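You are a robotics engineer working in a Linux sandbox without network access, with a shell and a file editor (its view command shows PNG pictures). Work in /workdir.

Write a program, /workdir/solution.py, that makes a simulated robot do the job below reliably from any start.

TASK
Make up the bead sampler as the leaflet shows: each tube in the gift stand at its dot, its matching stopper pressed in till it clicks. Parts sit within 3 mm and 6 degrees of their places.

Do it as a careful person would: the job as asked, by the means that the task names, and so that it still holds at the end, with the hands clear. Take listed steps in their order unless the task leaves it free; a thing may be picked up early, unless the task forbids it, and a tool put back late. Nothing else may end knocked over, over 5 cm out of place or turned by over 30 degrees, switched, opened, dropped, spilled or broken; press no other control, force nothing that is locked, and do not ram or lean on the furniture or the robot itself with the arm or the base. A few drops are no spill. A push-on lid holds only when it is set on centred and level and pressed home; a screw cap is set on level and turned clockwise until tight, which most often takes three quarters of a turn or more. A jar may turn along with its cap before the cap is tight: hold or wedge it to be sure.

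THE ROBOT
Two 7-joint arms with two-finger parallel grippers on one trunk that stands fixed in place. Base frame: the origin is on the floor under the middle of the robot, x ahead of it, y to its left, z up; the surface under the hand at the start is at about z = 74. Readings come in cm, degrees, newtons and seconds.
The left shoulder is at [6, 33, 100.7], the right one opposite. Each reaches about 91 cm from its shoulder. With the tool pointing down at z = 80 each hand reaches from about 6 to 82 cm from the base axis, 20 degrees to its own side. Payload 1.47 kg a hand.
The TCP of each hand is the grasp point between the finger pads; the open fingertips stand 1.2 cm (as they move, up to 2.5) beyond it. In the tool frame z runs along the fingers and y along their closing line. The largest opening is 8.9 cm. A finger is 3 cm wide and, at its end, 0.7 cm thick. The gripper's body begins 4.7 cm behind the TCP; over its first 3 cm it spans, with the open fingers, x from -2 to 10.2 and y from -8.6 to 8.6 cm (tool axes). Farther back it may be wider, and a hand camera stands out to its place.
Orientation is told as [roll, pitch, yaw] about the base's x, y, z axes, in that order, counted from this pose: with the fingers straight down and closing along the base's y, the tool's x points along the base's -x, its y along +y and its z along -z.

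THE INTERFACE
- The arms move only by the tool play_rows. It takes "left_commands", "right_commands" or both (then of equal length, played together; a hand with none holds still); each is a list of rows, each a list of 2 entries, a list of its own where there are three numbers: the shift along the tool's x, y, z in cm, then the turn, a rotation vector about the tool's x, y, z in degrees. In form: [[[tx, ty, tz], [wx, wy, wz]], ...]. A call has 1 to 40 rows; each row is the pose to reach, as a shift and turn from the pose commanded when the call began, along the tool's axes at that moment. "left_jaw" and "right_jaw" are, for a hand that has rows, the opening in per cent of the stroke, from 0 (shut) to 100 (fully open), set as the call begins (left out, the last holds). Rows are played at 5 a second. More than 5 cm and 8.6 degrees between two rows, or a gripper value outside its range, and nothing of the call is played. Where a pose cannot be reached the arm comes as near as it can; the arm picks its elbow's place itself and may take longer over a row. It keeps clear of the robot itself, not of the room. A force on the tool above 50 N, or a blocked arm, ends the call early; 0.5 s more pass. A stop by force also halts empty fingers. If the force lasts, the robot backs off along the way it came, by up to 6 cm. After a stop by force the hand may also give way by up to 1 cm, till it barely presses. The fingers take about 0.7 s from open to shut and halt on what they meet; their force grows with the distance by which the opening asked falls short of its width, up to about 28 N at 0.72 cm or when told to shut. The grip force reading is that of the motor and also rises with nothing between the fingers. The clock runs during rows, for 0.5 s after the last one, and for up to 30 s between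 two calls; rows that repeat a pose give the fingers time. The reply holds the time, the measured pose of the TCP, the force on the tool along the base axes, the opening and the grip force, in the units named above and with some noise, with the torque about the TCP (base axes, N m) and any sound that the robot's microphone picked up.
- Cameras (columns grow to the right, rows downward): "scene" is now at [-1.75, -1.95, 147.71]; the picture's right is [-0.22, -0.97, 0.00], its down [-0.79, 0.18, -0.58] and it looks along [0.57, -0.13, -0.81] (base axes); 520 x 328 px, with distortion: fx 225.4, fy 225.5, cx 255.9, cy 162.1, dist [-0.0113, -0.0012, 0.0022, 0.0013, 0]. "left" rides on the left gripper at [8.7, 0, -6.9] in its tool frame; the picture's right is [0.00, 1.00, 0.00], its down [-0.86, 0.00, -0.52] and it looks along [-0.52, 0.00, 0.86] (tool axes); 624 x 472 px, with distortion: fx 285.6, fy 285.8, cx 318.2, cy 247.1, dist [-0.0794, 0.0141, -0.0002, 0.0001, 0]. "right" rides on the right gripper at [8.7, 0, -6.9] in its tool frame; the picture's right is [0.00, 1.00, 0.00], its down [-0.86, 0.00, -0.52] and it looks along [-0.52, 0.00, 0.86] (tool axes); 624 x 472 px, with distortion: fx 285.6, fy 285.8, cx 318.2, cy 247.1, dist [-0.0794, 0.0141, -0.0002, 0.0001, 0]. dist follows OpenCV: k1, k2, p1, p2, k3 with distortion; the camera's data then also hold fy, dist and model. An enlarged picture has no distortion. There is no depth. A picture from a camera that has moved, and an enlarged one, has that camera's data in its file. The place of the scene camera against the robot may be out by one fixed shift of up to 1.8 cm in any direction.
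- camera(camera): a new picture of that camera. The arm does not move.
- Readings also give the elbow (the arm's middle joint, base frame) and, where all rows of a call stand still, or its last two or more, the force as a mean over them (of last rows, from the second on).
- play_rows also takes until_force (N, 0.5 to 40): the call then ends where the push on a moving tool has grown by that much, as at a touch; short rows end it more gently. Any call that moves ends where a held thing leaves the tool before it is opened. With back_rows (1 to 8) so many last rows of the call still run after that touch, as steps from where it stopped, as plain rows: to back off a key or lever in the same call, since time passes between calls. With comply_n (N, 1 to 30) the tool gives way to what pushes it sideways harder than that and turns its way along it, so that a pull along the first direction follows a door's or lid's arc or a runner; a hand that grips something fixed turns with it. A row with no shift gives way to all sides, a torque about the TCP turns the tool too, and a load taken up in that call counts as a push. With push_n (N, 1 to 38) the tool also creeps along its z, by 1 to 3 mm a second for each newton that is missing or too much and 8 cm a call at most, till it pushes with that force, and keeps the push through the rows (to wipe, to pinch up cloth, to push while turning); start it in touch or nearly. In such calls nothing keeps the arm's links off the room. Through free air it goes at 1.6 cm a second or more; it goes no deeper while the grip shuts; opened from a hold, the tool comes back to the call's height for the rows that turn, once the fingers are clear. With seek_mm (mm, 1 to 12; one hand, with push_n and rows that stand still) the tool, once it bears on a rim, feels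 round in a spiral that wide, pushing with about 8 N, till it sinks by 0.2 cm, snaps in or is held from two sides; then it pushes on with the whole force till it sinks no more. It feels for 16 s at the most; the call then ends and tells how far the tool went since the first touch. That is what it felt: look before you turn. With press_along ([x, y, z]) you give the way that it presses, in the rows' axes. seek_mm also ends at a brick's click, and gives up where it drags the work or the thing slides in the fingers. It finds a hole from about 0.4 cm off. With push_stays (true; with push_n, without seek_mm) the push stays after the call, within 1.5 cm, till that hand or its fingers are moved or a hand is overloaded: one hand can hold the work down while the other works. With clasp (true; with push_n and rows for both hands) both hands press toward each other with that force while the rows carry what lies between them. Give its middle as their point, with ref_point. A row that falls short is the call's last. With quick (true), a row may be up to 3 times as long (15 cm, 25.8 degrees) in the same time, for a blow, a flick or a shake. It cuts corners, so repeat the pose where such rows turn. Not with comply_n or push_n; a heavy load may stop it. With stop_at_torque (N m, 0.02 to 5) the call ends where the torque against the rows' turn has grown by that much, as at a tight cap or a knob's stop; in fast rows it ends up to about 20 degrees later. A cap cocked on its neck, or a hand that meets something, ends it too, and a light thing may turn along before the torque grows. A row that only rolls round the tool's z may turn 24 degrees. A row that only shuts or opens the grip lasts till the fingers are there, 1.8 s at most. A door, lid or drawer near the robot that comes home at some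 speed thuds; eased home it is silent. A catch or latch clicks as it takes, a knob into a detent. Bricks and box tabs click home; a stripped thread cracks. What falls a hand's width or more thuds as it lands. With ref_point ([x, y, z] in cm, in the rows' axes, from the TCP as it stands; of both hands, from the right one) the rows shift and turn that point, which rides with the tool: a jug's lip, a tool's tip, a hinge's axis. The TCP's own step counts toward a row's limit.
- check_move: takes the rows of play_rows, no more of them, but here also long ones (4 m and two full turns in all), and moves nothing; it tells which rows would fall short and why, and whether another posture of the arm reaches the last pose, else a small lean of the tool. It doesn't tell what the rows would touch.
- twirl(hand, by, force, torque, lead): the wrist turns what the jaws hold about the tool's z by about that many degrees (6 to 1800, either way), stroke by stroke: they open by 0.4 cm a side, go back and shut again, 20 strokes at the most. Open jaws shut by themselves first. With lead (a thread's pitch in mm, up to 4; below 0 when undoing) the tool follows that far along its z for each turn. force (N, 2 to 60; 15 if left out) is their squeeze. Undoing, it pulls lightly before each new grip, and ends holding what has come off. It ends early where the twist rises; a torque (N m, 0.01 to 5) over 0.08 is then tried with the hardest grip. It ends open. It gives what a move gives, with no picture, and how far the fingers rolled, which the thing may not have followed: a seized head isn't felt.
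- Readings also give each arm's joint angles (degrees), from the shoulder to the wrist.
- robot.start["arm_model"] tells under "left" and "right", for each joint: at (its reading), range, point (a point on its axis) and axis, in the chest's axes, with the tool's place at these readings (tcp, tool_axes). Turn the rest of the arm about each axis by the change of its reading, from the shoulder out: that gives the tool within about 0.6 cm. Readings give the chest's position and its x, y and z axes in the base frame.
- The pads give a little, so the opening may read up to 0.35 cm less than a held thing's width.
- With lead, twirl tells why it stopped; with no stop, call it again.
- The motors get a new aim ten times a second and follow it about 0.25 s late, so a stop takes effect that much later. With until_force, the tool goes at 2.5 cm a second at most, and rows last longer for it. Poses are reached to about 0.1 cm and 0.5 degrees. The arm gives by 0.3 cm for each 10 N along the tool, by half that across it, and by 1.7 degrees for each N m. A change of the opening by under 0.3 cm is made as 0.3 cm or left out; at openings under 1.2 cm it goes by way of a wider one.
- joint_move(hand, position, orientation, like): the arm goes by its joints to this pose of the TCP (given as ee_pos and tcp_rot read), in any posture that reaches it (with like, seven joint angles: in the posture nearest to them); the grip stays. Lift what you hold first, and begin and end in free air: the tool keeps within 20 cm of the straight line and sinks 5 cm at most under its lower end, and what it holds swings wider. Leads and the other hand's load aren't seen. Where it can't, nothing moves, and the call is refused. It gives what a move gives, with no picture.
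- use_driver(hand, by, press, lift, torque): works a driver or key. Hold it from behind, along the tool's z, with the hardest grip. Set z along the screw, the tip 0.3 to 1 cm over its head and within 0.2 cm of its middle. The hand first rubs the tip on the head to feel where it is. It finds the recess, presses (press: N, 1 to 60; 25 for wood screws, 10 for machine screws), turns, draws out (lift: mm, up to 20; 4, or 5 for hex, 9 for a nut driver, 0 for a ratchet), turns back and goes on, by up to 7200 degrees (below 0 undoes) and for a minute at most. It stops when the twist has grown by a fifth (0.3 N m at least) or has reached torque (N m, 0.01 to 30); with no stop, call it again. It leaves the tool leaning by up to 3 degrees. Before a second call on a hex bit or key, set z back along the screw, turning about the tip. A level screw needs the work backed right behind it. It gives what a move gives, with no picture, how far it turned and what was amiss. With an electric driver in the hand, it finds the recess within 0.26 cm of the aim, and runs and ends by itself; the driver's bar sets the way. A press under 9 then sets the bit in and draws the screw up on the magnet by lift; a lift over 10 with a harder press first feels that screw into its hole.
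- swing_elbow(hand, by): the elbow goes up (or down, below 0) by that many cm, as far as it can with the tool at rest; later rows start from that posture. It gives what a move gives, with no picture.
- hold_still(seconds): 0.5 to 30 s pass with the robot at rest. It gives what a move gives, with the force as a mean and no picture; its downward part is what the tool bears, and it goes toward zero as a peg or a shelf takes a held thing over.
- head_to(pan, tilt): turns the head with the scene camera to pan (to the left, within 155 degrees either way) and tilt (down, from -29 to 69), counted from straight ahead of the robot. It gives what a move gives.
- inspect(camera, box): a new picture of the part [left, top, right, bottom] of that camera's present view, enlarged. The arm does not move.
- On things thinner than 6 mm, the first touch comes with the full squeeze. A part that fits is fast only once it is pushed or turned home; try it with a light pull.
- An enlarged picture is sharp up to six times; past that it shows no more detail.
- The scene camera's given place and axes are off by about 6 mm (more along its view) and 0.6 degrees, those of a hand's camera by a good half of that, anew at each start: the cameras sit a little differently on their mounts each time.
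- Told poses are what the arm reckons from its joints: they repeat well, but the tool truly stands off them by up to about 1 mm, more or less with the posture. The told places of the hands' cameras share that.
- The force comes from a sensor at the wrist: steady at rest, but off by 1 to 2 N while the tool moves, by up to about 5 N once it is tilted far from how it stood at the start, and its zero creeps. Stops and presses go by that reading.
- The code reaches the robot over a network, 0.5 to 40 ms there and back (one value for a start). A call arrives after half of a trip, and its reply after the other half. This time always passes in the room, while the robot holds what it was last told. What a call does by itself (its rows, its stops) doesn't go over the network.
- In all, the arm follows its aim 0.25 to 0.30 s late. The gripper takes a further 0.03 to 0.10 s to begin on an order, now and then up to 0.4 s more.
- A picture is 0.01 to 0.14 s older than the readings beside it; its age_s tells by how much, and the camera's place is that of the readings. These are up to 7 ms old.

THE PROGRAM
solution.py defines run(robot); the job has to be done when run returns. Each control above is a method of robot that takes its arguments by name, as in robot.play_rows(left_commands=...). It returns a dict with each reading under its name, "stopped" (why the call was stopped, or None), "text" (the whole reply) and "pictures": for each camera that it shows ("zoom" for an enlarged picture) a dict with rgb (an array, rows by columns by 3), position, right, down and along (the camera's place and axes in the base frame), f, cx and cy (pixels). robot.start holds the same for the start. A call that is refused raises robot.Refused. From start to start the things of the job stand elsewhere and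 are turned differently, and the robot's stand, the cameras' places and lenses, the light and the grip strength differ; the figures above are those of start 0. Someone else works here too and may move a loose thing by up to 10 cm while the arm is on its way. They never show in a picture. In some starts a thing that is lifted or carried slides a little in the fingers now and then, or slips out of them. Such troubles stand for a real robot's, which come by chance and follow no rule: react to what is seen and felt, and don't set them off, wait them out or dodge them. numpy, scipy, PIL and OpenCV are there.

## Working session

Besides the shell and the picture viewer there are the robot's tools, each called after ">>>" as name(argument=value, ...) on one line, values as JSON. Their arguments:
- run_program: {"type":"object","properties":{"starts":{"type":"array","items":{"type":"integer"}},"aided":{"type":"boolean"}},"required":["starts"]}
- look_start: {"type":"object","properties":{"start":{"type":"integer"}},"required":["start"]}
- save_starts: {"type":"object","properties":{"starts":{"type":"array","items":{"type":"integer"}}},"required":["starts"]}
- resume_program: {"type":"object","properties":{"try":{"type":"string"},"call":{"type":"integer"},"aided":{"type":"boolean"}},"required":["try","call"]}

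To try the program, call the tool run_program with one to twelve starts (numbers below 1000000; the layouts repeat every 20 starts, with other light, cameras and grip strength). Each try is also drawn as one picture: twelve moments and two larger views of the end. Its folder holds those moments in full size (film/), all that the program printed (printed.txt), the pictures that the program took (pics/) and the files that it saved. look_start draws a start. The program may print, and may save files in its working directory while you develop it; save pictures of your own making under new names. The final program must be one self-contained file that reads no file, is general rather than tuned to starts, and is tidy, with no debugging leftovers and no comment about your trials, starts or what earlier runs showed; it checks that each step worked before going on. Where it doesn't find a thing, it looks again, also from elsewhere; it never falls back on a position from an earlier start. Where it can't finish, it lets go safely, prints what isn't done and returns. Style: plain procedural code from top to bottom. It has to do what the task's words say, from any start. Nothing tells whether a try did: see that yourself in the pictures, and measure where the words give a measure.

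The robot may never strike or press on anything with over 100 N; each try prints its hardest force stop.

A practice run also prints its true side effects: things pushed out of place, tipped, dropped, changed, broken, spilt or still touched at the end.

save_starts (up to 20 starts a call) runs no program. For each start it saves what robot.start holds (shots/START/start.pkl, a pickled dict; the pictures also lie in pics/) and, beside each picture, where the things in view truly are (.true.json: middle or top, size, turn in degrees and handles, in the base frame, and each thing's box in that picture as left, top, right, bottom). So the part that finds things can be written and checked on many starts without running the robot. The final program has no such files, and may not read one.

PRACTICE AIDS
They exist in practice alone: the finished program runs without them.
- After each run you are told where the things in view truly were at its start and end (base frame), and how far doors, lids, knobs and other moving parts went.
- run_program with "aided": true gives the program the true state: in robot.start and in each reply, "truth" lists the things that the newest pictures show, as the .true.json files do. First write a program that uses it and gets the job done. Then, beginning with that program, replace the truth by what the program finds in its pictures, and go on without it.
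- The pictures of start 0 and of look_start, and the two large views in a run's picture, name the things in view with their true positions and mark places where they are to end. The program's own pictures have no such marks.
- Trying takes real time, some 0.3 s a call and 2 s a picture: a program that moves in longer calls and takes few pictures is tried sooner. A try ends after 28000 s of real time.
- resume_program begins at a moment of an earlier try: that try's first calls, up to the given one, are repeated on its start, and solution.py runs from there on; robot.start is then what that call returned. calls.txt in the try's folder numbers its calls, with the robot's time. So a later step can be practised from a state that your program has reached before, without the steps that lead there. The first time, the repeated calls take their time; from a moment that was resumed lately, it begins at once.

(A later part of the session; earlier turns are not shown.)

```bash
cd /workdir; sed -n 1440,1916p solution.py
```

```text
def note(kind, colour, part):
    """Keeps where a part is, or that this is not known."""
    state["parts"].pop((kind, colour), None)
    if part:
        state["parts"][kind, colour] = part


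def at_seat(kind, colour):
    part = {"kind": kind, "colour": colour, "axis": UP}
    return {**part, "centre": seat_of(part)}


def look_at_stand():
    """Finds the stand anew, and the parts in it with it; gives the views."""
    hand, views = state["busy"] or "right", []
    for looks in (((-4, 0, 15), (-4, 7, 45)), ((-8, -10, 20), (-8, 16, 30)), ((2, 0, 15), (-14, 0, 15))):
        for ahead, aside, heading in looks:
            target = state["stand"] + (ahead, SIDE[hand] * aside, 0)
            travel(hand, viewpoint(hand, target, 99.0, SIDE[hand] * heading), hang=hang_of(state["held"]))
            views.append(look(hand))
        try:
            find_stand(views[-4:])
            break
        except Trouble as trouble:
            print(f"Looking again: {trouble}.")
    for key in state["done"]:
        note(*key, at_seat(*key))
    return views


def close_viewpoints(hand, part):
    """Two poses side by side from which little of the part is hidden; steep ones where it lies in a corner."""
    options = []
    for ahead, aside in ((0.0, 6.0), (6.0, 4.5)):
        for heading in SIDE[hand] * np.array([60.0, 15.0, 105.0, 150.0, 195.0, 240.0]):
            target = part["centre"] + ahead * direction(heading, 0.0)
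            poses = [viewpoint(hand, target, 91.0, heading, side * aside) for side in (1, -1)]
            hidden = sum(hidden_share(eye_at(hand, pose), part) for pose in poses)
            if hidden < 0.2:
                return poses
            options.append((hidden + 0.03 * len(options), poses))
    return min(options, key=lambda option: option[0])[1]


def closest_fit(views, part):
    """The part as these close views show it: as expected if that fits well, else in any posture."""
    seen = either_way(views, refit(views, part, 0.4, 0.3, 8.0))
    if likelihood(seen) < (0.75 if is_at_seat(seen) else 1.0):
        seen = max(seen, identify(views, part, 0.8, 1.1), key=likelihood)
    if part["kind"] == "stopper" and 0.2 < likelihood(seen) < 0.8:
        seen = turned_every_way(views, seen)
    return refit(views, seen, 0.08, 0.08, 3.0)


def look_into(part):
    """Takes two close views of a part's last known place, and two more if it seems to be next to that.

    Gives the best fit, which may be a poor one."""
    for _ in range(2):
        hand, centre, views = nearer_hand(part["centre"]), part["centre"], []
        for pose in close_viewpoints(hand, part):
            travel(hand, pose, gap=STROKE)
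            views.append(look_closely(hand, centre, HALF[part["kind"]] + 2.2))
        part = closest_fit(views, part)
        if merit(part) < 0.35 or np.linalg.norm(part["centre"] - centre) < 1.5:
            break
    return part


def if_sure(part):
    return part if part and merit(part) > 0.6 and part["tint"] > 0.2 else None


def is_at_seat(part):
    """Nothing but the seat holds a part upright at this height, this near to it."""
    offset = part["centre"] - seat_of(part)
    return np.linalg.norm(offset[:2]) < 1.4 and abs(offset[2]) < 0.7 and part["axis"][2] > 0.95


def wide_views(around):
    """Ever wider searches: round that point, round the stand, over the board, and over the table."""
    if around is not None:
        hand, views = nearer_hand(around), []
        for aside, heading in ((7.0, 30.0), (-7.0, 30.0), (0.0, 120.0), (0.0, 210.0)):
            travel(hand, viewpoint(hand, around, 100.0, SIDE[hand] * heading, aside), gap=STROKE)
            views.append(look(hand))
        yield views
    yield look_at_stand()
    for looks in (SURVEY, WIDER_SURVEY):
        for hand in sorted(SIDE, key=lambda hand: hand != state["busy"]):
            yield look_over(hand, looks)


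def hunt(kind, colour, around, ruled_out):
    """Searches for a part and checks each sighting from close by; gives a sure one, else a fair one, else None."""
    fair = []
    for views in wide_views(around):
        for _ in range(3):
            guess = search_views(views, kind, colour, ruled_out)
            if not guess:
                break
            part = attempt(look_into, guess)
            if if_sure(part):
                return part
            if part and merit(part) > 0.4 and part["tint"] > 0.35:
                fair.append(part)
            ruled_out = [*ruled_out, guess["centre"]]
    return max(fair, key=merit, default=None)


def locate(kind, colour, setbacks):
    """The part as two close views show it.

    It is searched for if it is not where it was, or if what was taken for it has brought three setbacks there.
    Where a stopper sits on a tube, but away from its seat, the stand may have moved."""
    last = state["parts"].get((kind, colour))
    doubted = [place for place in setbacks if sum(distance_across(place, [other]) < 1.5 for other in setbacks) >= 3]
    in_doubt = last and doubted and distance_across(last["centre"], doubted) < 1.5
    part = last and not in_doubt and if_sure(attempt(look_into, last))
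    if not part:
        note(kind, colour, None)
        part = hunt(kind, colour, last and last["centre"], doubted) or in_doubt and if_sure(attempt(look_into, last))
    note(kind, colour, part)
    if part and is_on_a_tube(part) and not is_at_seat(part):
        look_at_stand()
    return part


# ---------------------------------------------------------------- handling the parts

def holds(hand):
    return read(hand, "finger_gap") > 1.0


def in_hand(hand):
    """The held part where it is expected to be now."""
    position, axes = tool_frame(hand)
    hold = state["held"]["hold"]
    return {**state["held"], "centre": position + axes @ (hold[0], 0.0, hold[1]), "axis": axes @ held_axis(hold[2])}


def reach_for(hand, grasp, span):
    move(hand, raised(grasp, 5.0), gap=open_gap(span))
    if lower(hand, grasp, 3.0, 0.5) and read(hand, "ee_pos")[2] > grasp[0][2] + 0.3:
        raise Trouble("the hand touched something on its way down")


def pick_up(hand, part, grasp):
    """Takes the part; from above and between the fingers it checks that it is still there, unless it is hidden."""
    width = WIDTH[part["kind"]]
    travel(hand, raised(grasp, 6.0), gap=open_gap(width) + 1.0)
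    view = look_closely(hand, ends_of(part), 2.4)
    seen = refit([view], part, 0.2, 0.02, 1.0) if hidden_share(view["position"], part) < 0.4 else part
    shift = seen["centre"] - part["centre"]
    if merit(seen) < 0.5 * min(1.0, merit(part)) or np.linalg.norm(shift) > 0.6:
        raise Trouble("it is no longer where it was")
    reach_for(hand, (grasp[0] + shift, *grasp[1:]), width)
    hold = held_as(tool_pose(hand), seen["centre"], seen["axis"])
    view = look_closely(hand, ends_of(seen), 2.0)
    if hidden_share(view["position"], seen) < 0.4:
        near = fit_hold(view, part, hold)
        if near["outline"] < 0.5 and near["tint"] < 0.1 or distance_across(grip_point(near), [grip_point(seen)]) > 0.6:
            raise Trouble("it is not between the fingers")
    if not -0.6 < set_fingers(hand, 0.0) - width < 0.4:
        set_fingers(hand, open_gap(width))
        raise Trouble("the fingers missed it")
    state["held"] = {**part, "hold": hold, "tries": 0}


def pick_up_anyhow(hand, part, grasp):
    """Takes the part by an odd grasp, in which it may turn."""
    span = span_of(part, grasp[1])
    travel(hand, raised(grasp, 6.0), gap=open_gap(span))
    reach_for(hand, grasp, span)
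    set_fingers(hand, 0.0)
    if not holds(hand):
        raise Trouble("the fingers missed it")
    state["held"] = {**part, "hold": held_as(grasp, part["centre"], UP), "tries": 0}


def check_hold(hand, view):
    """Notes where the view shows the held part in the hand, and gives it as seen."""
    seen = fit_hold(view, state["held"], state["held"]["hold"])
    if not holds(hand) or seen["outline"] < 0.5:
        raise Trouble("it is not in the fingers as it was")
    state["held"]["hold"] = held_as(tool_pose(hand), seen["centre"], seen["axis"])
    return seen


def pose_to_aim_from(hand, placing, opening):
    """A pose over the placing from which the camera sees the opening past the held part."""
    part, hold = state["held"], state["held"]["hold"]
    centre = opening.copy()
    centre[2] = MOUTH_Z + HALF[part["kind"]] + (1.6 if part["kind"] == "tube" else 3.1)
    for turned, tip in ((0, 0), (0, -10), (0, -20), (0, 15), (20, 0), (-20, 0), (40, 0), (-40, 0)):
        position, heading, lean = pose_for(hold, centre, placing[1] + turned, tip)
        axes, towards_camera = tool_axes(heading, lean), -direction(heading, 0.0)
        eye = eye_at(hand, (position, heading, lean))
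        rims = centre + np.outer((-1, 1), HALF[part["kind"]] * axes @ held_axis(hold[2]))
        rims += WIDTH[part["kind"]] / 2 * towards_camera
        shadows = eye + (rims - eye) * (opening[2] - eye[2]) / (rims[:, 2:] - eye[2])
        shift = max(0.0, 1.6 + ((shadows - opening) @ towards_camera).max())
        pose = position - shift * towards_camera, heading, lean
        if strain(hand, pose) is not None:
            return pose
    raise Trouble("the hand cannot reach a place to aim from")


def see_opening(view, part, stand_is_fresh):
    """Where the part's centre has to go, as the view shows its hole or its tube; or None."""
    seat = seat_of(part)
    if part["kind"] == "stopper":
        tube = refit([view], at_seat("tube", part["colour"]), 0.25, 0.01)
        found = tube["centre"] if tube["outline"] > 0.45 and (stand_is_fresh or tube["tint"] > 0.08) else None
    else:
        tints = [sample(colour_map(view, "stopper", colour), project(view, dot_of(colour) + 0.3 * circle(8)[0])).mean()
                 for colour in COLOURS]
        found = fit_hole(view, np.r_[seat[:2], STAND_Z]) if stand_is_fresh or max(tints) > 0.3 else None
    if found is None or distance_across(found, [seat]) > 0.9:
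        return None
    return np.r_[found[:2], seat[2]]


def take_aim(hand, placing):
    """The pose that seats the held part, from one picture that shows both the part and its opening."""
    part = state["held"]
    for stand_is_fresh in (False, True):
        if stand_is_fresh:
            look_at_stand()
            options = placings(hand, part, part["hold"], seat_of(part))
            placing = next((pose for _, pose in options[:6] if can_follow(hand, [raised(pose, 9.0), pose])), placing)
        opening = np.r_[seat_of(part)[:2], STAND_Z if part["kind"] == "tube" else MOUTH_Z]
        travel(hand, pose_to_aim_from(hand, placing, opening), hang=hang_of(part))
        view = look_closely(hand, ends_of(in_hand(hand)) + list(opening + 2.5 * circle(4)[0]), 1.6)
        check_hold(hand, view)
        seat = see_opening(view, part, stand_is_fresh)
        if seat is not None:
            return pose_for(part["hold"], seat, placing[1])
    state["done"].discard(("tube", part["colour"]))
    raise Trouble("its opening is not to be seen")


def feed_in(hand, placing):
    """Lowers the held part into its opening; where it lands on the rim, the hand aims again."""
    depth = STAND_Z - HOLE_FLOOR_Z if state["held"]["kind"] == "tube" else 0.9
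    for length, azimuth in NUDGES:
        placing = take_aim(hand, placing)
        goal = placing[0] + length * direction(azimuth, 0.0), placing[1], placing[2]
        move(hand, raised(goal, read(hand, "ee_pos")[2] - goal[0][2]), raised(goal, depth + 1.0))
        move(hand, raised(goal, depth + 0.4))
        unloaded = read(hand, "wrist_force")
        touched = lower(hand, raised(goal, -0.45), 3.0)
        if not holds(hand):
            raise Trouble("it slipped out")
        if touched and read(hand, "ee_pos")[2] - goal[0][2] < 0.6 * depth:
            return unloaded
        move(hand, raised(tool_pose(hand), depth + 1.5))
    raise Trouble("it does not go into its opening")


def press(hand, force, unloaded):
    """Presses straight down and tells whether the stopper clicked.

    The arm springs sideways as the load comes off, so that is done in steps that keep the hand over the tube."""
    start, axes = tool_frame(hand)
    reply = play(hand, STILL * 8, push_n=float(np.clip(force + unloaded[2], 5, 38)), comply_n=1,
                 press_along=(axes.T @ -UP).tolist())
    for _ in range(9):
        load = read(hand, "wrist_force") - unloaded
        if load[2] < 2.5:
            break
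        shift = (start - read(hand, "ee_pos") + 0.04 * load).clip(-0.5, 0.5)
        shift[2] = min(load[2], max(4.0, load[2] / 2.5)) / 16
        play(hand, [[(axes.T @ shift).tolist(), [0, 0, 0]]] * 2)
    return "snap" in reply["text"]


def let_go(hand):
    """Opens the fingers a little and lifts them off the part."""
    part, state["held"] = in_hand(hand), None
    note(part["kind"], part["colour"], part)
    set_fingers(hand, read(hand, "finger_gap") + 0.95)
    move(hand, raised(tool_pose(hand), 6.0))


def seat_part(hand, placing):
    """Puts the held part into its seat, notes where the stand is by that, and looks whether the part sits there."""
    key = state["held"]["kind"], state["held"]["colour"]
    unloaded = feed_in(hand, placing)
    clicked = key[0] == "stopper" and press(hand, 23.0, unloaded)
    state["stand"] = state["stand"] + (in_hand(hand)["centre"] - seat_of(state["held"])) * (1, 1, 0)
    let_go(hand)
    if clicked:
        state["clicked"].add(key)
    part = at_seat(*key)
    note(*key, part)
    seen = refit([look_closely(hand, ends_of(part), 2.4)], part, 0.2, 0.05)
    if seen["outline"] < 0.5 or not is_at_seat(seen):
        raise Trouble("it is not seen in its seat")
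    if clicked or key[0] == "tube":
        state["done"].add(key)


def press_with_fingertips(part):
    """Presses a stopper that sits loose in its tube with the shut fingers."""
    key, top = (part["kind"], part["colour"]), part["centre"] + HALF["stopper"] * UP
    points, rows = hand_points(0.0), prisms(key)
    options = []
    for hand in SIDE:
        for lean in (0.0, 10.0, 20.0, 30.0):
            for heading in headings(hand):
                pose = top - tool_axes(heading, lean) @ (-1.2 * (lean > 0), 0.0, 2.45), heading, lean
                cost = pose_cost(hand, pose, points, rows)
                if cost is not None:
                    cost += lean / 8 + (hand != state["busy"]) + abs(abs(heading) - 90) / 300
                    options.append((cost, hand, pose, pose))
    plan = first_that_works(options, None)
    if not plan:
        raise Trouble("no hand has a clear way to press it")
    hand, pose, _ = plan
    travel(hand, raised(pose, 4.0), gap=0.0)
    move(hand, raised(pose, 1.0))
    unloaded = read(hand, "wrist_force")
    clicked = lower(hand, raised(pose, -0.8), 3.0) and press(hand, 31.0, unloaded)
    move(hand, raised(tool_pose(hand), 5.0))
    if not clicked:
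        raise Trouble("it did not click")
    state["clicked"].add(key)


def set_down(hand, placing, by_sight=True):
    """Lowers the held part till it touches, and lets go of it; by feel alone if it is not seen as expected."""
    part = state["held"]
    tip = part["hold"][2] - placing[2]
    centre = placing[0] + tool_axes(*placing[1:]) @ (part["hold"][0], 0.0, part["hold"][1])
    travel(hand, raised(placing, 4.0), hang=hang_of(part))
    if by_sight and attempt(check_hold, hand, look_closely(hand, ends_of(in_hand(hand)), 2.0)):
        placing = pose_for(part["hold"], centre, placing[1], tip)
        move(hand, raised(placing, 1.2))
    lower(hand, raised(placing, -1.5), 2.5)
    let_go(hand)


def put_aside(hand, part):
    """Sets the held part down on a free spot: upright, else lying; where that fails twice, just as it hangs."""
    hang = hang_of(part)
    part["tries"] += 1
    for tips in ((0.0,), (90.0, -90.0, 180.0)) if part["tries"] <= 2 else ():
        for _, placing in set_downs(hand, part, part["hold"], tips):
            if can_follow(hand, route(hand, tool_pose(hand), placing, hang)):
                set_down(hand, placing)
                return
    for spot in free_places(hand):
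        lowest = spot + 2.0 * UP, SIDE[hand] * 90.0, 0.0
        if can_follow(hand, route(hand, tool_pose(hand), lowest, hang)):
            travel(hand, raised(lowest, 12.0), hang=hang)
            lower(hand, lowest, 2.5)
            let_go(hand)
            return
    raise Trouble("there is no place to set it down")


def recover():
    """After trouble: notes a part that was lost, takes the hand clear, and sets down a part that it holds."""
    hand, part = state["busy"], state["held"]
    if hand is None:
        return
    if part and not holds(hand):
        lost, state["held"] = in_hand(hand), None
        if distance_across(lost["centre"], [seat_of(part)]) < 2.0:
            lost = at_seat(part["kind"], part["colour"])
        else:
            lost["centre"][2] = floor_under(lost["centre"]) + HALF[part["kind"]]
        note(part["kind"], part["colour"], lost)
    attempt(lift, hand, CLEAR_Z + max(3.0, hang_of(state["held"])))
    park(hand)
    if state["held"]:
        put_aside(hand, part)


def advance(part, poses, patient):
    """Takes the part to its seat, or else a step towards that; poses gets the grasp and the placing."""
    planner, hand, *poses[:] = best_plan(part, patient)
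    if planner is plan_to_shift:
        pick_up_anyhow(hand, part, poses[0])
    else:
        pick_up(hand, part, poses[0])
    if planner is plan_to_seat:
        seat_part(hand, poses[1])
    else:
        set_down(hand, poses[1], by_sight=planner is plan_to_turn)
        state["failed"].append(poses[1])


def missing(kind):
    return [colour for colour in state["order"] if (kind, colour) not in state["done"]]


def check_work():
    """Looks at the stand; a tube or stopper that is not seen in its seat counts as not done."""
    views = look_at_stand()
    for colour in COLOURS:
        key = "tube" if colour in missing("stopper") else "stopper", colour
        if key in state["done"]:
            part = at_seat(*key)
            seen = refit(showing(views, part) or views, part, 0.2, 0.1)
            if merit(seen) < 0.4 or not is_at_seat(seen):
                print(f"The {colour} {key[0]} needs a closer look.")
                state["done"].discard(key)


def work_on(kind, colour):
    """Brings one part to its seat, by as many steps and attempts as that takes."""
    key, setbacks, dead_ends = (kind, colour), [], 0
    for step in range(10):
        part, poses = None, []
        try:
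            if state["held"]:
                recover()
            if step in (3, 6):
                check_work()
            if kind == "stopper" and colour in missing("tube"):
                work_on("tube", colour)
                if colour in missing("tube"):
                    return
            part = locate(kind, colour, setbacks)
            if not part:
                print(f"The {colour} {kind} is not to be found.")
                return
            if is_at_seat(part):
                if kind == "stopper" and key not in state["clicked"]:
                    press_with_fingertips(part)
                state["done"].add(key)
            else:
                state["clicked"].discard(key)
                advance(part, poses, step < 6)
            if key in state["done"]:
                return
        except Trouble as trouble:
            print(f"The {colour} {kind}: {trouble}.")
            setbacks += [part["centre"]] if part and not state["held"] else []
            state["failed"] += poses if state["held"] and holds(state["busy"]) else poses[:1]
            attempt(recover)
            dead_ends += bool(part and not poses)
            if dead_ends == 4:
                return


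def run(robot):
    """Finds all things, seats the tubes, presses the stoppers in, and takes the hands clear."""
    state.update(robot=robot, reading=robot.start, busy=None, held=None, order=COLOURS, parts={},
                 done=set(), clicked=set(), failed=[], blocked=[],
                 white={}, lens={}, mount={name: np.zeros(6) for name in ("scene", *SIDE)})
    for hand in SIDE:
        position, axes = tool_frame(hand)
        picture = robot.start["pictures"][hand]
        state["lens"][hand] = (axes.T @ (picture["position"] - position),
                               np.array([picture[name] for name in ("right", "down", "along")]) @ axes)
    try:
        find_everything()
        for kind, way in (("tube", -1), ("stopper", 1)):
            for rounds_left in (2, 1, 0):
                for colour in missing(kind)[::way]:
                    work_on(kind, colour)
                if rounds_left:
                    attempt(check_work)
                if not missing(kind):
                    break
    except Trouble as trouble:
        print(f"Giving up: {trouble}.")
    if state["held"]:
        attempt(recover)
    if state["busy"]:
        attempt(park, state["busy"])
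    undone = [f"{colour} {kind}" for kind in HALF for colour in missing(kind)]
    print("Not done: " + ", ".join(undone) + "." if undone else "The bead sampler is made up.")
```

>>> run_program(starts=[3005,3006,3007,3008,3009,3010])

```text
start 3005: the program ran to its end; ended at 423 s after 299 calls; force stops 0; side effects: none; picture: runs/071_start3005/film.png
truly, at the start (base frame, cm): red bead tube middle [51.5, 16.5, 79.2], turned -90.0 degrees; orange bead tube middle [35.2, 21.6, 78.9], turned 57.0 degrees; yellow bead tube middle [37.9, 8.6, 78.9], turned -81.0 degrees; green bead tube middle [51.5, 11.0, 79.2], turned -90.0 degrees; blue bead tube middle [51.5, 22.0, 79.2], turned -90.0 degrees; red stopper middle [34.6, -36.1, 76.2], turned 162.0 degrees; orange stopper middle [48.3, -24.2, 76.2], turned 35.0 degrees; yellow stopper middle [46.0, -29.8, 76.2], turned 149.0 degrees; green stopper middle [54.2, -31.8, 76.2], turned 44.0 degrees; blue stopper middle [44.1, -25.4, 76.2], turned -90.0 degrees; walnut gift stand middle [47.5, -7.0, 77.0], turned -90.0 degrees; cream project board middle [45.0, -7.0, 75.8], turned -90.0 degrees; leaflet middle [74.5, -14.5, 87.3], turned -82.0 degrees
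truly, at the end (base frame, cm): red bead tube middle [47.9, 1.4, 79.7], turned -90.0 degrees; orange bead tube middle [48.0, -2.8, 79.7], turned 56.0 degrees; yellow bead tube middle [47.9, -7.0, 79.7], turned -80.0 degrees; green bead tube middle [47.9, -11.2, 79.7], turned -90.0 degrees; blue bead tube middle [47.8, -15.4, 79.7], turned -90.0 degrees; red stopper middle [47.9, 1.4, 83.7], turned 162.0 degrees; orange stopper middle [48.0, -2.8, 83.7], turned 80.0 degrees; yellow stopper middle [47.9, -7.0, 83.7], turned 151.0 degrees; green stopper middle [47.9, -11.2, 83.7], turned 44.0 degrees; blue stopper middle [47.8, -15.4, 83.7], turned -90.0 degrees
The bead sampler is made up.

start 3006: the program ran to its end; ended at 718 s after 413 calls; force stops 0; side effects: none; picture: runs/071_start3006/film.png
truly, at the start (base frame, cm): red bead tube middle [71.5, 16.5, 79.2], turned -90.0 degrees; orange bead tube middle [52.2, 15.9, 78.9], turned 124.0 degrees; yellow bead tube middle [56.4, 9.3, 78.9], turned 71.0 degrees; green bead tube middle [67.8, 9.6, 78.9], turned 28.0 degrees; blue bead tube middle [71.5, 22.0, 79.2], turned -90.0 degrees; red stopper middle [54.3, -33.9, 76.2], turned 142.0 degrees; orange stopper middle [67.8, -21.8, 76.2], turned -109.0 degrees; yellow stopper middle [67.0, -30.0, 76.2], turned -90.0 degrees; green stopper middle [69.5, -42.7, 75.0], turned -12.0 degrees; blue stopper middle [59.4, -17.8, 76.2], turned -102.0 degrees; cream project board middle [65.0, -7.0, 75.8], turned -90.0 degrees; walnut gift stand middle [67.5, -7.0, 77.0], turned -90.0 degrees
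truly, at the end (base frame, cm): red bead tube middle [67.9, 1.4, 79.7], turned -120.0 degrees; orange bead tube middle [67.9, -2.8, 79.7], turned 137.0 degrees; yellow bead tube middle [67.9, -7.0, 79.7], turned 74.0 degrees; green bead tube middle [67.9, -11.1, 79.7], turned 76.0 degrees; blue bead tube middle [68.0, -15.4, 79.7], turned -90.0 degrees; red stopper middle [67.9, 1.4, 83.7], turned -26.0 degrees; orange stopper middle [67.9, -2.8, 83.7], turned -127.0 degrees; yellow stopper middle [67.9, -7.0, 83.7], turned -89.0 degrees; green stopper middle [67.9, -11.1, 83.7], turned -11.0 degrees; blue stopper middle [68.0, -15.4, 83.7], turned -98.0 degrees
The red stopper: the right hand stopped: stopped in row 14 (right hand): the held thing left the tool; the commanded pose is now the measured one.
The orange stopper: it is not between the fingers.
The bead sampler is made up.

start 3007: the program ran to its end; ended at 519 s after 328 calls; force stops 0; side effects: none; picture: runs/071_start3007/film.png
truly, at the start (base frame, cm): red bead tube middle [71.5, 11.5, 79.2], turned -90.0 degrees; orange bead tube middle [58.2, 18.8, 78.9], turned 6.0 degrees; yellow bead tube middle [60.1, 5.1, 78.9], turned -71.0 degrees; green bead tube middle [74.7, 7.7, 78.9], turned 166.0 degrees; blue bead tube middle [69.8, 23.3, 77.7], turned 110.0 degrees; red stopper middle [56.4, -37.3, 76.2], turned 35.0 degrees; orange stopper middle [73.4, -30.0, 76.2], turned -94.0 degrees; yellow stopper middle [66.5, -32.3, 76.2], turned 84.0 degrees; green stopper middle [74.5, -43.9, 76.2], turned 116.0 degrees; blue stopper middle [58.8, -27.0, 76.2], turned -170.0 degrees
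truly, at the end (base frame, cm): red bead tube middle [67.9, -3.6, 79.7], turned -135.0 degrees; orange bead tube middle [67.9, -7.8, 79.7], turned 21.0 degrees; yellow bead tube middle [67.8, -12.0, 79.7], turned -72.0 degrees; green bead tube middle [67.8, -16.2, 79.7], turned 152.0 degrees; blue bead tube middle [67.7, -20.4, 79.7], turned 125.0 degrees; red stopper middle [67.9, -3.6, 83.7], turned 35.0 degrees; orange stopper middle [67.9, -7.8, 83.7], turned -44.0 degrees; yellow stopper middle [67.8, -12.0, 83.7], turned 82.0 degrees; green stopper middle [67.8, -16.2, 83.7], turned 100.0 degrees; blue stopper middle [67.7, -20.4, 83.7], turned -170.0 degrees
The red tube needs a closer look.
The orange stopper: it is not between the fingers.
The bead sampler is made up.

start 3008: the program ran to its end; ended at 441 s after 301 calls; force stops 0; side effects: none; picture: runs/071_start3008/film.png
truly, at the start (base frame, cm): red bead tube middle [61.5, 26.5, 79.2], turned -90.0 degrees; orange bead tube middle [53.0, 29.2, 79.2], turned -90.0 degrees; yellow bead tube middle [45.5, 25.1, 78.9], turned 90.0 degrees; green bead tube middle [61.5, 21.0, 79.2], turned -90.0 degrees; blue bead tube middle [61.5, 32.0, 79.2], turned -90.0 degrees; red stopper middle [49.3, -29.3, 76.2], turned 31.0 degrees; orange stopper middle [55.4, -13.6, 76.2], turned -59.0 degrees; yellow stopper middle [57.0, -20.0, 76.2], turned -90.0 degrees; green stopper middle [59.9, -34.4, 75.0], turned -16.0 degrees; blue stopper middle [48.6, -16.1, 76.2], turned -173.0 degrees; walnut gift stand middle [57.5, 3.0, 77.0], turned -90.0 degrees; cream project board middle [55.0, 3.0, 75.8], turned -90.0 degrees
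truly, at the end (base frame, cm): red bead tube middle [57.9, 11.4, 79.7], turned -90.0 degrees; orange bead tube middle [57.9, 7.2, 79.7], turned -91.0 degrees; yellow bead tube middle [57.9, 3.0, 79.7], turned 89.0 degrees; green bead tube middle [58.0, -1.2, 79.7], turned -89.0 degrees; blue bead tube middle [57.9, -5.4, 79.7], turned -89.0 degrees; red stopper middle [57.9, 11.4, 83.7], turned 30.0 degrees; orange stopper middle [57.9, 7.2, 83.7], turned -59.0 degrees; yellow stopper middle [57.9, 3.0, 83.7], turned -90.0 degrees; green stopper middle [58.0, -1.2, 83.7], turned -16.0 degrees; blue stopper middle [57.9, -5.4, 83.7], turned -173.0 degrees
The bead sampler is made up.

start 3009: the program ran to its end; ended at 464 s after 314 calls; force stops 0; side effects: none; picture: runs/071_start3009/film.png
truly, at the start (base frame, cm): red bead tube middle [51.5, 21.5, 79.2], turned -90.0 degrees; orange bead tube middle [39.4, 29.9, 78.9], turned -127.0 degrees; yellow bead tube middle [37.5, 19.3, 78.9], turned 26.0 degrees; green bead tube middle [51.5, 16.0, 79.2], turned -90.0 degrees; blue bead tube middle [51.6, 37.2, 75.1], turned -179.0 degrees; red stopper middle [45.0, -30.1, 76.2], turned -45.0 degrees; orange stopper middle [48.8, -19.6, 76.2], turned 180.0 degrees; yellow stopper middle [47.0, -25.0, 76.2], turned -90.0 degrees; green stopper middle [51.0, -26.9, 76.2], turned -5.0 degrees; blue stopper middle [42.4, -23.3, 76.2], turned 75.0 degrees; walnut gift stand middle [47.5, -2.0, 77.0], turned -90.0 degrees; cream project board middle [45.0, -2.0, 75.8], turned -90.0 degrees; leaflet middle [76.9, -3.8, 87.3], turned -81.0 degrees
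truly, at the end (base frame, cm): red bead tube middle [48.0, 6.3, 79.7], turned -91.0 degrees; orange bead tube middle [48.0, 2.1, 79.7], turned -127.0 degrees; yellow bead tube middle [48.0, -2.1, 79.7], turned 26.0 degrees; green bead tube middle [48.0, -6.2, 79.7], turned -90.0 degrees; blue bead tube middle [48.0, -10.4, 79.7], turned -45.0 degrees; red stopper middle [48.0, 6.3, 83.7], turned -46.0 degrees; orange stopper middle [48.0, 2.1, 83.7], turned -180.0 degrees; yellow stopper middle [48.0, -2.1, 83.7], turned -135.0 degrees; green stopper middle [48.0, -6.2, 83.7], turned -5.0 degrees; blue stopper middle [48.0, -10.4, 83.7], turned 75.0 degrees
The bead sampler is made up.

start 3010: the program ran to its end; ended at 442 s after 291 calls; force stops 0; side effects: none; picture: runs/071_start3010/film.png
truly, at the start (base frame, cm): red bead tube middle [69.6, 21.6, 78.9], turned 130.0 degrees; orange bead tube middle [57.1, 25.6, 78.9], turned 101.0 degrees; yellow bead tube middle [61.3, 11.8, 78.9], turned -11.0 degrees; green bead tube middle [69.8, 16.4, 78.9], turned 75.0 degrees; blue bead tube middle [65.6, 28.3, 77.7], turned 141.0 degrees; red stopper middle [60.1, -39.1, 76.2], turned -163.0 degrees; orange stopper middle [69.3, -26.1, 76.2], turned 66.0 degrees; yellow stopper middle [62.0, -30.0, 76.2], turned -90.0 degrees; green stopper middle [69.6, -32.6, 76.2], turned -73.0 degrees; blue stopper middle [51.4, -20.6, 76.2], turned 87.0 degrees
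truly, at the end (base frame, cm): red bead tube middle [62.9, 1.4, 79.7], turned 130.0 degrees; orange bead tube middle [62.9, -2.8, 79.7], turned 101.0 degrees; yellow bead tube middle [63.0, -7.0, 79.7], turned 3.0 degrees; green bead tube middle [62.9, -11.2, 79.7], turned 73.0 degrees; blue bead tube middle [62.9, -15.4, 79.7], turned 170.0 degrees; red stopper middle [62.9, 1.4, 83.7], turned -163.0 degrees; orange stopper middle [62.9, -2.8, 83.7], turned 66.0 degrees; yellow stopper middle [63.0, -7.0, 83.7], turned -90.0 degrees; green stopper middle [62.9, -11.2, 83.7], turned -73.0 degrees; blue stopper middle [62.9, -15.4, 83.7], turned 87.0 degrees
The bead sampler is made up.
```

```bash
cd /workdir; cp solution.py tmp/final_071.py; rm -rf tmp/src_071; cp -r src tmp/src_071; sh tmp/sum2.sh 071; grep -l "leant" runs/071_*/printed.txt; grep -c snap runs/071_*/calls.txt; cat tmp/sum2.sh
```

```text
== runs/071_start3005
 1 bead sampler is made up.;
== runs/071_start3006
 1 red stopper: row 14 (right hand): the held thing left the tool; 1 orange stopper: it is not between the fingers.; 1 bead sampler is made up.;
== runs/071_start3007
 1 red tube needs a closer look.; 1 orange stopper: it is not between the fingers.; 1 bead sampler is made up.;
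== runs/071_start3008
 1 bead sampler is made up.;
== runs/071_start3009
 1 bead sampler is made up.;
== runs/071_start3010
 1 bead sampler is made up.;
runs/071_start3005/calls.txt:0
runs/071_start3006/calls.txt:0
runs/071_start3007/calls.txt:0
runs/071_start3008/calls.txt:0
runs/071_start3009/calls.txt:0
runs/071_start3010/calls.txt:0
cd /workdir; for d in runs/$1_*; do echo "== $d"; grep -v '^ *$' $d/printed.txt | grep -v '^ ' | sed 's/; the commanded.*//; s/the \(left\|right\) hand stopped: stopped in //' | cut -c1-150 | grep -v 'test drop' | sed 's/^DROP (.\([a-z]*\).,..\([a-z]*\).*/d:\2 \1/' | sed "s,The ,,; s, (the readings.*,,; s,FAKE stand shift.*,FAKE,; s,FORCED shift span,FS," | uniq -c | awk '{printf "%s;", $0}' | tr -s ' '; echo; done
```

View /workdir/runs/071_start3006/film.png

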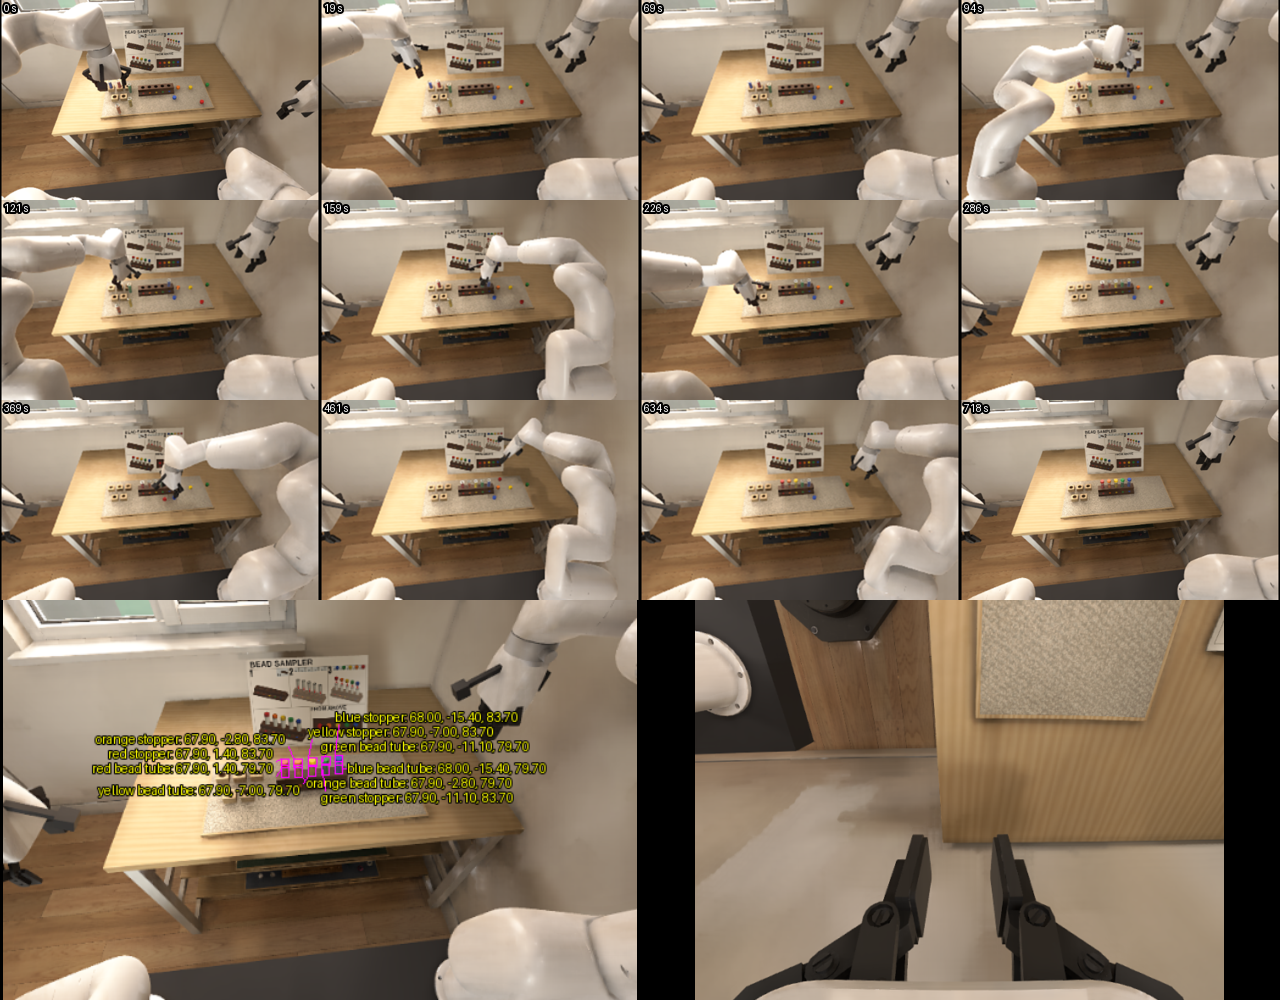

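```bash
cd /workdir; cat tmp/corner2.py; cat tmp/corner3.py; cat tmp/ed.py; cat tmp/mkres.py; cat build.sh
```

```text
import sys; sys.path.insert(0,'/workdir/tmp')
from corner import *
for run,n,key in [('060_start631',137,('tube','yellow')),('066_start706',86,('tube','green')),('066_start706',800,('tube','green')),('068_start722',271,('stopper','green'))]+CASES:
    load(run,n,key); p=s.state['parts'][key]; t=time.time(); pl=s.plan_to_shift(p)
    print(run,key,p['centre'],pl and (pl[0],pl[1],s.clearance(pl[1],s.hand_points(s.open_gap(s.span_of(p,pl[1][1]))),s.prisms(key))),time.time()-t)
import sys; sys.path.insert(0,'/workdir/tmp')
from corner import *
run,n,key=sys.argv[1],int(sys.argv[2]),(sys.argv[3],sys.argv[4])
load(run,n,key); p=s.state['parts'][key]; print(p['centre'],p['axis'],s.state['board'],s.holders(),{k:v['centre'] for k,v in s.state['parts'].items()})
rec=[]; pc=s.pose_cost
def spy(hand,pose,points,rows,*a,**k):
    st=[s.strain(hand,pose),s.strain(hand,s.raised(pose,max(0,s.CLEAR_Z+6-pose[0][2])))]
    ax=s.tool_axes(*pose[1:]); f,re=(pose[0]+c@ax.T for c in points); ev=np.vstack([f,re])
    fl=np.array([(*s.state["board"], *s.BOARD_HALF, 0, s.BOARD_Z), (0, 0, 0, 500, 500, 0, s.TABLE_Z)])
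    rec.append((s.clearance(pose,points,rows),hand,pose,np.array([s.prism_distance(f,rows),s.prism_distance(re,rows),6*s.prism_distance(f,fl),s.prism_distance(re,fl)-.3,s.leaflet_distance(ev).min()-1]),st))
    return None
s.pose_cost=spy
for name,f in (('plain',lambda h:[s.grasps(h,p,l) for l in s.LEANS]),('odd',lambda h:s.odd_grasps(h,p))):
    rec.clear()
    for h in s.SIDE: f(h)
    rec.sort(key=lambda x:-x[0]); print(' ',name,len(rec))
    for x in rec[:3]+[x for x in rec if None not in x[4]][:5]: print('    %.2f'%x[0],x[1],x[2][0],round(x[2][1]),x[2][2],x[3],x[4])
import importlib
def sub(f,a,b):
    s=open(f).read(); assert a in s,(f,a); open(f,'w').write(s.replace(a,b))
def cut(f,a,b,new):
    s=open(f).read(); i=s.index(a); j=s.index(b,i) if b else len(s); open(f,'w').write(s[:i]+new+s[j:])
# mkres.py run call 'code' -> solution.py that resumes with the state logged at/before that call
import sys,pickle,base64,zlib,json,subprocess,numpy as np
run,n,code=sys.argv[1],int(sys.argv[2]),sys.argv[3]
L=pickle.load(open(f'/workdir/runs/{run}/log.pkl','rb'))
before=[l for l in L if l['n']<=n]; after=[l for l in L if l['n']>n]
l=after[0] if len(sys.argv)>4 and after else before[-1]
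st=l['state']; print('state of',l['n'],st['busy'],st['held'] and st['held']['colour'],len(st['done']))
s0=pickle.load(open(f"/workdir/shots/{int(run.split('start')[1].split('_')[0])%20}/start.pkl",'rb'))
pics={h:{**{k:v for k,v in json.load(open(f'/workdir/runs/{run}/pics/000_{h}.json')).items() if k in('f','cx','cy')},'rgb':np.zeros(s0['pictures'][h]['rgb'].shape,np.uint8)} for h in('left','right')}
blob=base64.b64encode(zlib.compress(pickle.dumps((st,s0['arm_model'],pics)))).decode()
open('/workdir/tmp/res.py','w').write(f'''
import base64,zlib
def _run(robot):
    st,am,pics=_p.loads(zlib.decompress(base64.b64decode("{blob}")))
    state.update(st); state.update(robot=robot,reading=dict(robot.start)); robot.start['arm_model']=am; robot.start['pictures']=pics; _N[0]={n}
'''+''.join('    '+x+'\n' for x in code.split('\n')))
subprocess.run('sh /workdir/build.sh tmp/res.py',shell=True)
cd /workdir; if [ "$1" = final ]; then cat src/[a-e]_*.py > solution.py; else cat src/[a-e]_*.py src/z_dev.py $@ > solution.py; fi; python3 -c "import ast;ast.parse(open('solution.py').read())"; python3 -m pyflakes solution.py 2>/dev/null
```

```bash
cd /workdir; ls runs | tail -40; for d in runs/06[5-9]_*; do echo == $d; cut -c1-200 $d/printed.txt | grep -v '^ ' | head -14; done
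```

```text
060_start626
060_start628
060_start631
060_start639
061_start3000
061_start3001
061_start3002
061_start3003
061_start3004
061_start3019
062_start631
063_start618
064_start631
065_start618
066_start701
066_start706
066_start710
066_start713
066_start716
066_start717
067_start706
068_start722
068_start725
068_start728
068_start729
068_start732
068_start734
069_start722
070_start725
070_start740
070_start743
070_start747
070_start751
070_start755
071_start3005
071_start3006
071_start3007
071_start3008
071_start3009
071_start3010
== runs/065_start618
The orange stopper: the hand touched something on its way down.
The orange stopper: the hand touched something on its way down.
{('tube', 'yellow'), ('tube', 'red'), ('tube', 'orange'), ('stopper', 'orange'), ('tube', 'blue'), ('tube', 'green'), ('stopper', 'red')}
least elbow room (12.0, 367)
cpu 70 mem 183
== runs/066_start701
DROP ('tube', 'green') [58.91  0.49 90.9 ]
The green tube: test drop.
DROP ('tube', 'yellow') [58.   -2.04 88.83]
The yellow tube: test drop.
DROP ('stopper', 'red') [55.78 -3.84 88.7 ]
The red stopper: test drop.
DROP ('stopper', 'orange') [ 62.3  -15.15  88.8 ]
The orange stopper: test drop.
DROP ('stopper', 'yellow') [ 57.46 -17.14  88.86]
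The yellow stopper: test drop.
DROP ('stopper', 'green') [57.85 -6.66 87.72]
The green stopper: test drop.
DROP ('stopper', 'blue') [ 55.33 -11.77  88.73]
The blue stopper: test drop.
== runs/066_start706
DROP ('tube', 'green') [67.83  9.75 91.03]
The green tube: test drop.
The green tube: no hand has a clear way to it.
The green tube: no hand has a clear way to it.
The green tube: no hand has a clear way to it.
The green tube: no hand has a clear way to it.
DROP ('tube', 'yellow') [59.15  5.54 90.86]
The yellow tube: test drop.
DROP ('tube', 'orange') [67.97 -2.42 89.55]
The orange tube: test drop.
The green tube: no hand has a clear way to it.
The green tube: no hand has a clear way to it.
The green tube: no hand has a clear way to it.
The green tube: no hand has a clear way to it.
== runs/066_start710
DROP ('tube', 'green') [65.42 -1.51 91.02]
The green tube: test drop.
The green tube: the hand touched something on its way down.
DROP ('stopper', 'red') [ 62.05 -14.04  88.64]
The red stopper: test drop.
The red stopper: it is no longer where it was.
DROP ('stopper', 'yellow') [62.86 -7.48 88.14]
The yellow stopper: test drop.
DROP ('stopper', 'green') [ 63.09 -11.71  87.8 ]
The green stopper: test drop.
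The green stopper is not to be found.
The green stopper is not to be found.
The green stopper is not to be found.
Not done: green stopper.
== runs/066_start713
DROP ('tube', 'blue') [62.52 10.17 90.99]
The blue tube: test drop.
DROP ('stopper', 'red') [ 50.03 -26.41  88.7 ]
The red stopper: test drop.
DROP ('stopper', 'orange') [57.8  -8.45 87.6 ]
The orange stopper: test drop.
The bead sampler is made up.
least elbow room (13.2, 189)
cpu 108 mem 496
== runs/066_start716
DROP ('tube', 'green') [56.04  3.11 90.89]
The green tube: test drop.
The green tube: it is no longer where it was.
DROP ('tube', 'yellow') [ 53.19 -12.07  88.72]
The yellow tube: test drop.
DROP ('tube', 'orange') [53.04 -7.85 88.84]
The orange tube: test drop.
DROP ('stopper', 'orange') [52.95 -8.51 87.51]
The orange stopper: test drop.
DROP ('stopper', 'yellow') [ 52.56 -17.54  88.62]
The yellow stopper: test drop.
DROP ('stopper', 'green') [ 55.15 -29.41  88.73]
The green stopper: test drop.
DROP ('stopper', 'blue') [ 52.98 -21.1   87.65]
== runs/066_start717
DROP ('tube', 'blue') [70.84 28.73 90.96]
The blue tube: test drop.
DROP ('tube', 'yellow') [65.36  1.3  90.82]
The yellow tube: test drop.
DROP ('stopper', 'red') [66.96 -1.45 88.6 ]
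The red stopper: test drop.
DROP ('stopper', 'orange') [ 72.82 -25.41  83.93]
The orange stopper: test drop.
The bead sampler is made up.
least elbow room (9.5, 113)
cpu 155 mem 467
== runs/067_start706
{('tube', 'blue'), ('tube', 'green')}
least elbow room (9.3, 163)
cpu 31 mem 196
== runs/068_start722
DROP ('stopper', 'green') [58.17 -6.56 88.36]
The green stopper: test drop.
The green stopper: no hand has a clear way to it.
The green stopper: no hand has a clear way to it.
The green stopper: no hand has a clear way to it.
The green stopper: no hand has a clear way to it.
The green stopper: no hand has a clear way to it.
The green stopper: no hand has a clear way to it.
The green stopper: no hand has a clear way to it.
The green stopper: no hand has a clear way to it.
The green stopper: no hand has a clear way to it.
The green stopper: no hand has a clear way to it.
The green stopper: no hand has a clear way to it.
The green stopper: no hand has a clear way to it.
== runs/068_start725
Looking again: the gift stand is not to be seen.
Looking again: the gift stand is not to be seen.
Giving up: the gift stand is not to be seen.
Not done: red tube, orange tube, yellow tube, green tube, blue tube, red stopper, orange stopper, yellow stopper, green stopper, blue stopper.
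least elbow room (15.8, 26)
cpu 12 mem 353
== runs/068_start728
DROP ('tube', 'yellow') [58.08  3.18 88.94]
The yellow tube: test drop.
DROP ('tube', 'orange') [55.2  19.66 90.91]
The orange tube: test drop.
DROP ('stopper', 'green') [ 58.36 -10.54  88.83]
The green stopper: test drop.
The bead sampler is made up.
least elbow room (8.9, 262)
cpu 100 mem 460
== runs/068_start729
DROP ('tube', 'green') [48.63 -3.36 90.95]
The green tube: test drop.
DROP ('tube', 'red') [49.74 13.9  90.93]
The red tube: test drop.
DROP ('stopper', 'yellow') [47.89 -2.49 87.57]
The yellow stopper: test drop.
The blue stopper: it is not between the fingers.
DROP ('stopper', 'blue') [ 43.36 -13.76  88.78]
The blue stopper: test drop.
The bead sampler is made up.
least elbow room (13.1, 370)
cpu 170 mem 475
== runs/068_start732
DROP ('tube', 'green') [48.59 -7.23 90.88]
The green tube: test drop.
DROP ('stopper', 'orange') [48.63 -7.16 88.64]
The orange stopper: test drop.
DROP ('stopper', 'yellow') [ 47.06 -29.98  88.77]
The yellow stopper: test drop.
The bead sampler is made up.
least elbow room (8.6, 396)
cpu 109 mem 462
== runs/068_start734
The red stopper: it is not between the fingers.
DROP ('stopper', 'red') [58.08  5.61 87.75]
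The red stopper: test drop.
DROP ('stopper', 'green') [58.15 -6.79 88.25]
The green stopper: test drop.
The bead sampler is made up.
least elbow room (11.3, 319)
cpu 136 mem 537
== runs/069_start722
The green stopper: the hand touched something on its way down.
The green stopper: the hand touched something on its way down.
The green stopper: the hand touched something on its way down.
The green stopper: the hand touched something on its way down.
{('stopper', 'yellow'), ('tube', 'orange'), ('stopper', 'green'), ('stopper', 'red'), ('tube', 'blue'), ('stopper', 'orange'), ('tube', 'yellow'), ('tube', 'green'), ('tube', 'red')}
least elbow room (6.3, 348)
cpu 105 mem 251
```

```bash
cd /workdir; cat tmp/corner.py | head -40; timeout 500 python3 tmp/corner2.py 2>&1 | cut -c1-260
```

```text
import sys; sys.path.insert(0,'/workdir')
import re, solution as s, pickle, numpy as np, time
np.set_printoptions(precision=2,suppress=True,linewidth=200)
class Rb: pass
r=Rb(); r.start=pickle.load(open('/workdir/shots/0/start.pkl','rb'))
def load(run,n,key):
    L=pickle.load(open(f'/workdir/runs/{run}/log.pkl','rb'))
    e=[x for x in L if x['n']>=n and key in x['state']['parts']][0]; s.state.update(e['state']); s.state.update(robot=r,reading=r.start)
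    l=[l for l in open(f'/workdir/runs/{run}/printed.txt') if 'find_workplace' in l][0].split('[')
    b,lf=(np.array([float(x) for x in re.findall(r'-?\d+\.?\d*',t.split(']')[0])]) for t in l[1:3])
    if run<'061': s.state['leaflet']=np.r_[s.own_place(b,lf),lf[2]-b[2]]
s.can_follow=lambda *a:True; s.take_turn=lambda h:None; s.route=lambda *a:[]
CASES=[('060_start631',1516,('stopper','orange')),('060_start618',295,('stopper','orange')),('060_start618',1203,('stopper','orange')),('060_start619',324,('stopper','red'))]
if __name__=='__main__':
  for run,n,key in CASES:
    load(run,n,key); p=s.state['parts'][key]; run=='060_start631' and s.state['parts'].pop(('tube','yellow')); print(run,key,p['centre'],p['axis'],'board',s.state['board'],'stand',s.state['stand'],'leaflet',s.state['leaflet'])
    pc=s.pose_cost; rec=[]
    def spy(hand,pose,points,rows):
        st=[s.strain(hand,pose),s.strain(hand,s.raised(pose,max(0,s.CLEAR_Z+6-pose[0][2])))]
        if None not in st:
            ax=s.tool_axes(*pose[1:]); f,re=(pose[0]+c@ax.T for c in points); ev=np.vstack([f,re])
            fl=np.array([(*s.state["board"], *s.BOARD_HALF, 0, s.BOARD_Z), (0, 0, 0, 500, 500, 0, s.TABLE_Z)])
            rec.append((s.clearance(pose,points,rows),hand,pose,np.array([s.prism_distance(f,rows),s.prism_distance(re,rows),6*s.prism_distance(f,fl),s.prism_distance(re,fl)-.3,s.leaflet_distance(ev).min()-1])))
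        return None
    s.pose_cost=spy
    for name,f in (('plain',lambda h:[s.grasps(h,p,l) for l in s.LEANS]),('odd',lambda h:s.odd_grasps(h,p))):
        rec.clear()
        for h in s.SIDE: f(h)
        rec.sort(key=lambda x:-x[0]); print(' ',name,len(rec))
        for x in rec[:3]: print('    %.2f'%x[0],x[1],x[2][0],round(x[2][1]),x[2][2],x[3])
    s.pose_cost=pc
060_start631 ('tube', 'yellow') [73.18  3.27 75.32] ('left', (array([71.87,  3.34, 76.43]), np.float64(-3.4205035355901003), np.float64(-10.0)), np.float64(0.8189268065721365)) 3.216487407684326
066_start706 ('tube', 'green') [67.57 14.18 76.3 ] ('left', (array([67.35, 14.17, 77.54]), np.float64(182.66555910466252), np.float64(10.0)), np.float64(0.1949564080312561)) 3.647944927215576
066_start706 ('tube', 'green') [67.5  14.09 76.47] ('left', (array([67.5 , 14.09, 77.73]), np.float64(181.17688246119454), np.float64(0.0)), np.float64(0.4561326185642738)) 3.7255733013153076
068_start722 ('stopper', 'green') [74.64 -0.83 75.15] ('left', (array([73.36, -0.83, 76.92]), np.float64(0.0), np.float64(-20.0)), np.float64(0.21353913343720166)) 1.660470724105835
060_start631 ('stopper', 'orange') [72.73 -3.2  75.27] None 1.609482765197754
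060_start618 ('stopper', 'orange') [51.18 -3.15 80.08] ('left', (array([49.92, -3.46, 82.18]), np.float64(193.6047619434647), np.float64(0.0)), np.float64(-0.08323395722518523)) 2.6383919715881348
060_start618 ('stopper', 'orange') [51.37 -3.02 79.87] ('left', (array([50.07, -3.02, 81.97]), np.float64(180.0), np.float64(0.0)), np.float64(0.15690535318881893)) 2.624912738800049
060_start619 ('stopper', 'red') [62.3   7.33 76.16] ('left', (array([63.6 ,  7.33, 78.26]), np.float64(180.0), np.float64(0.0)), np.float64(0.433795312782006)) 1.9343829154968262
```

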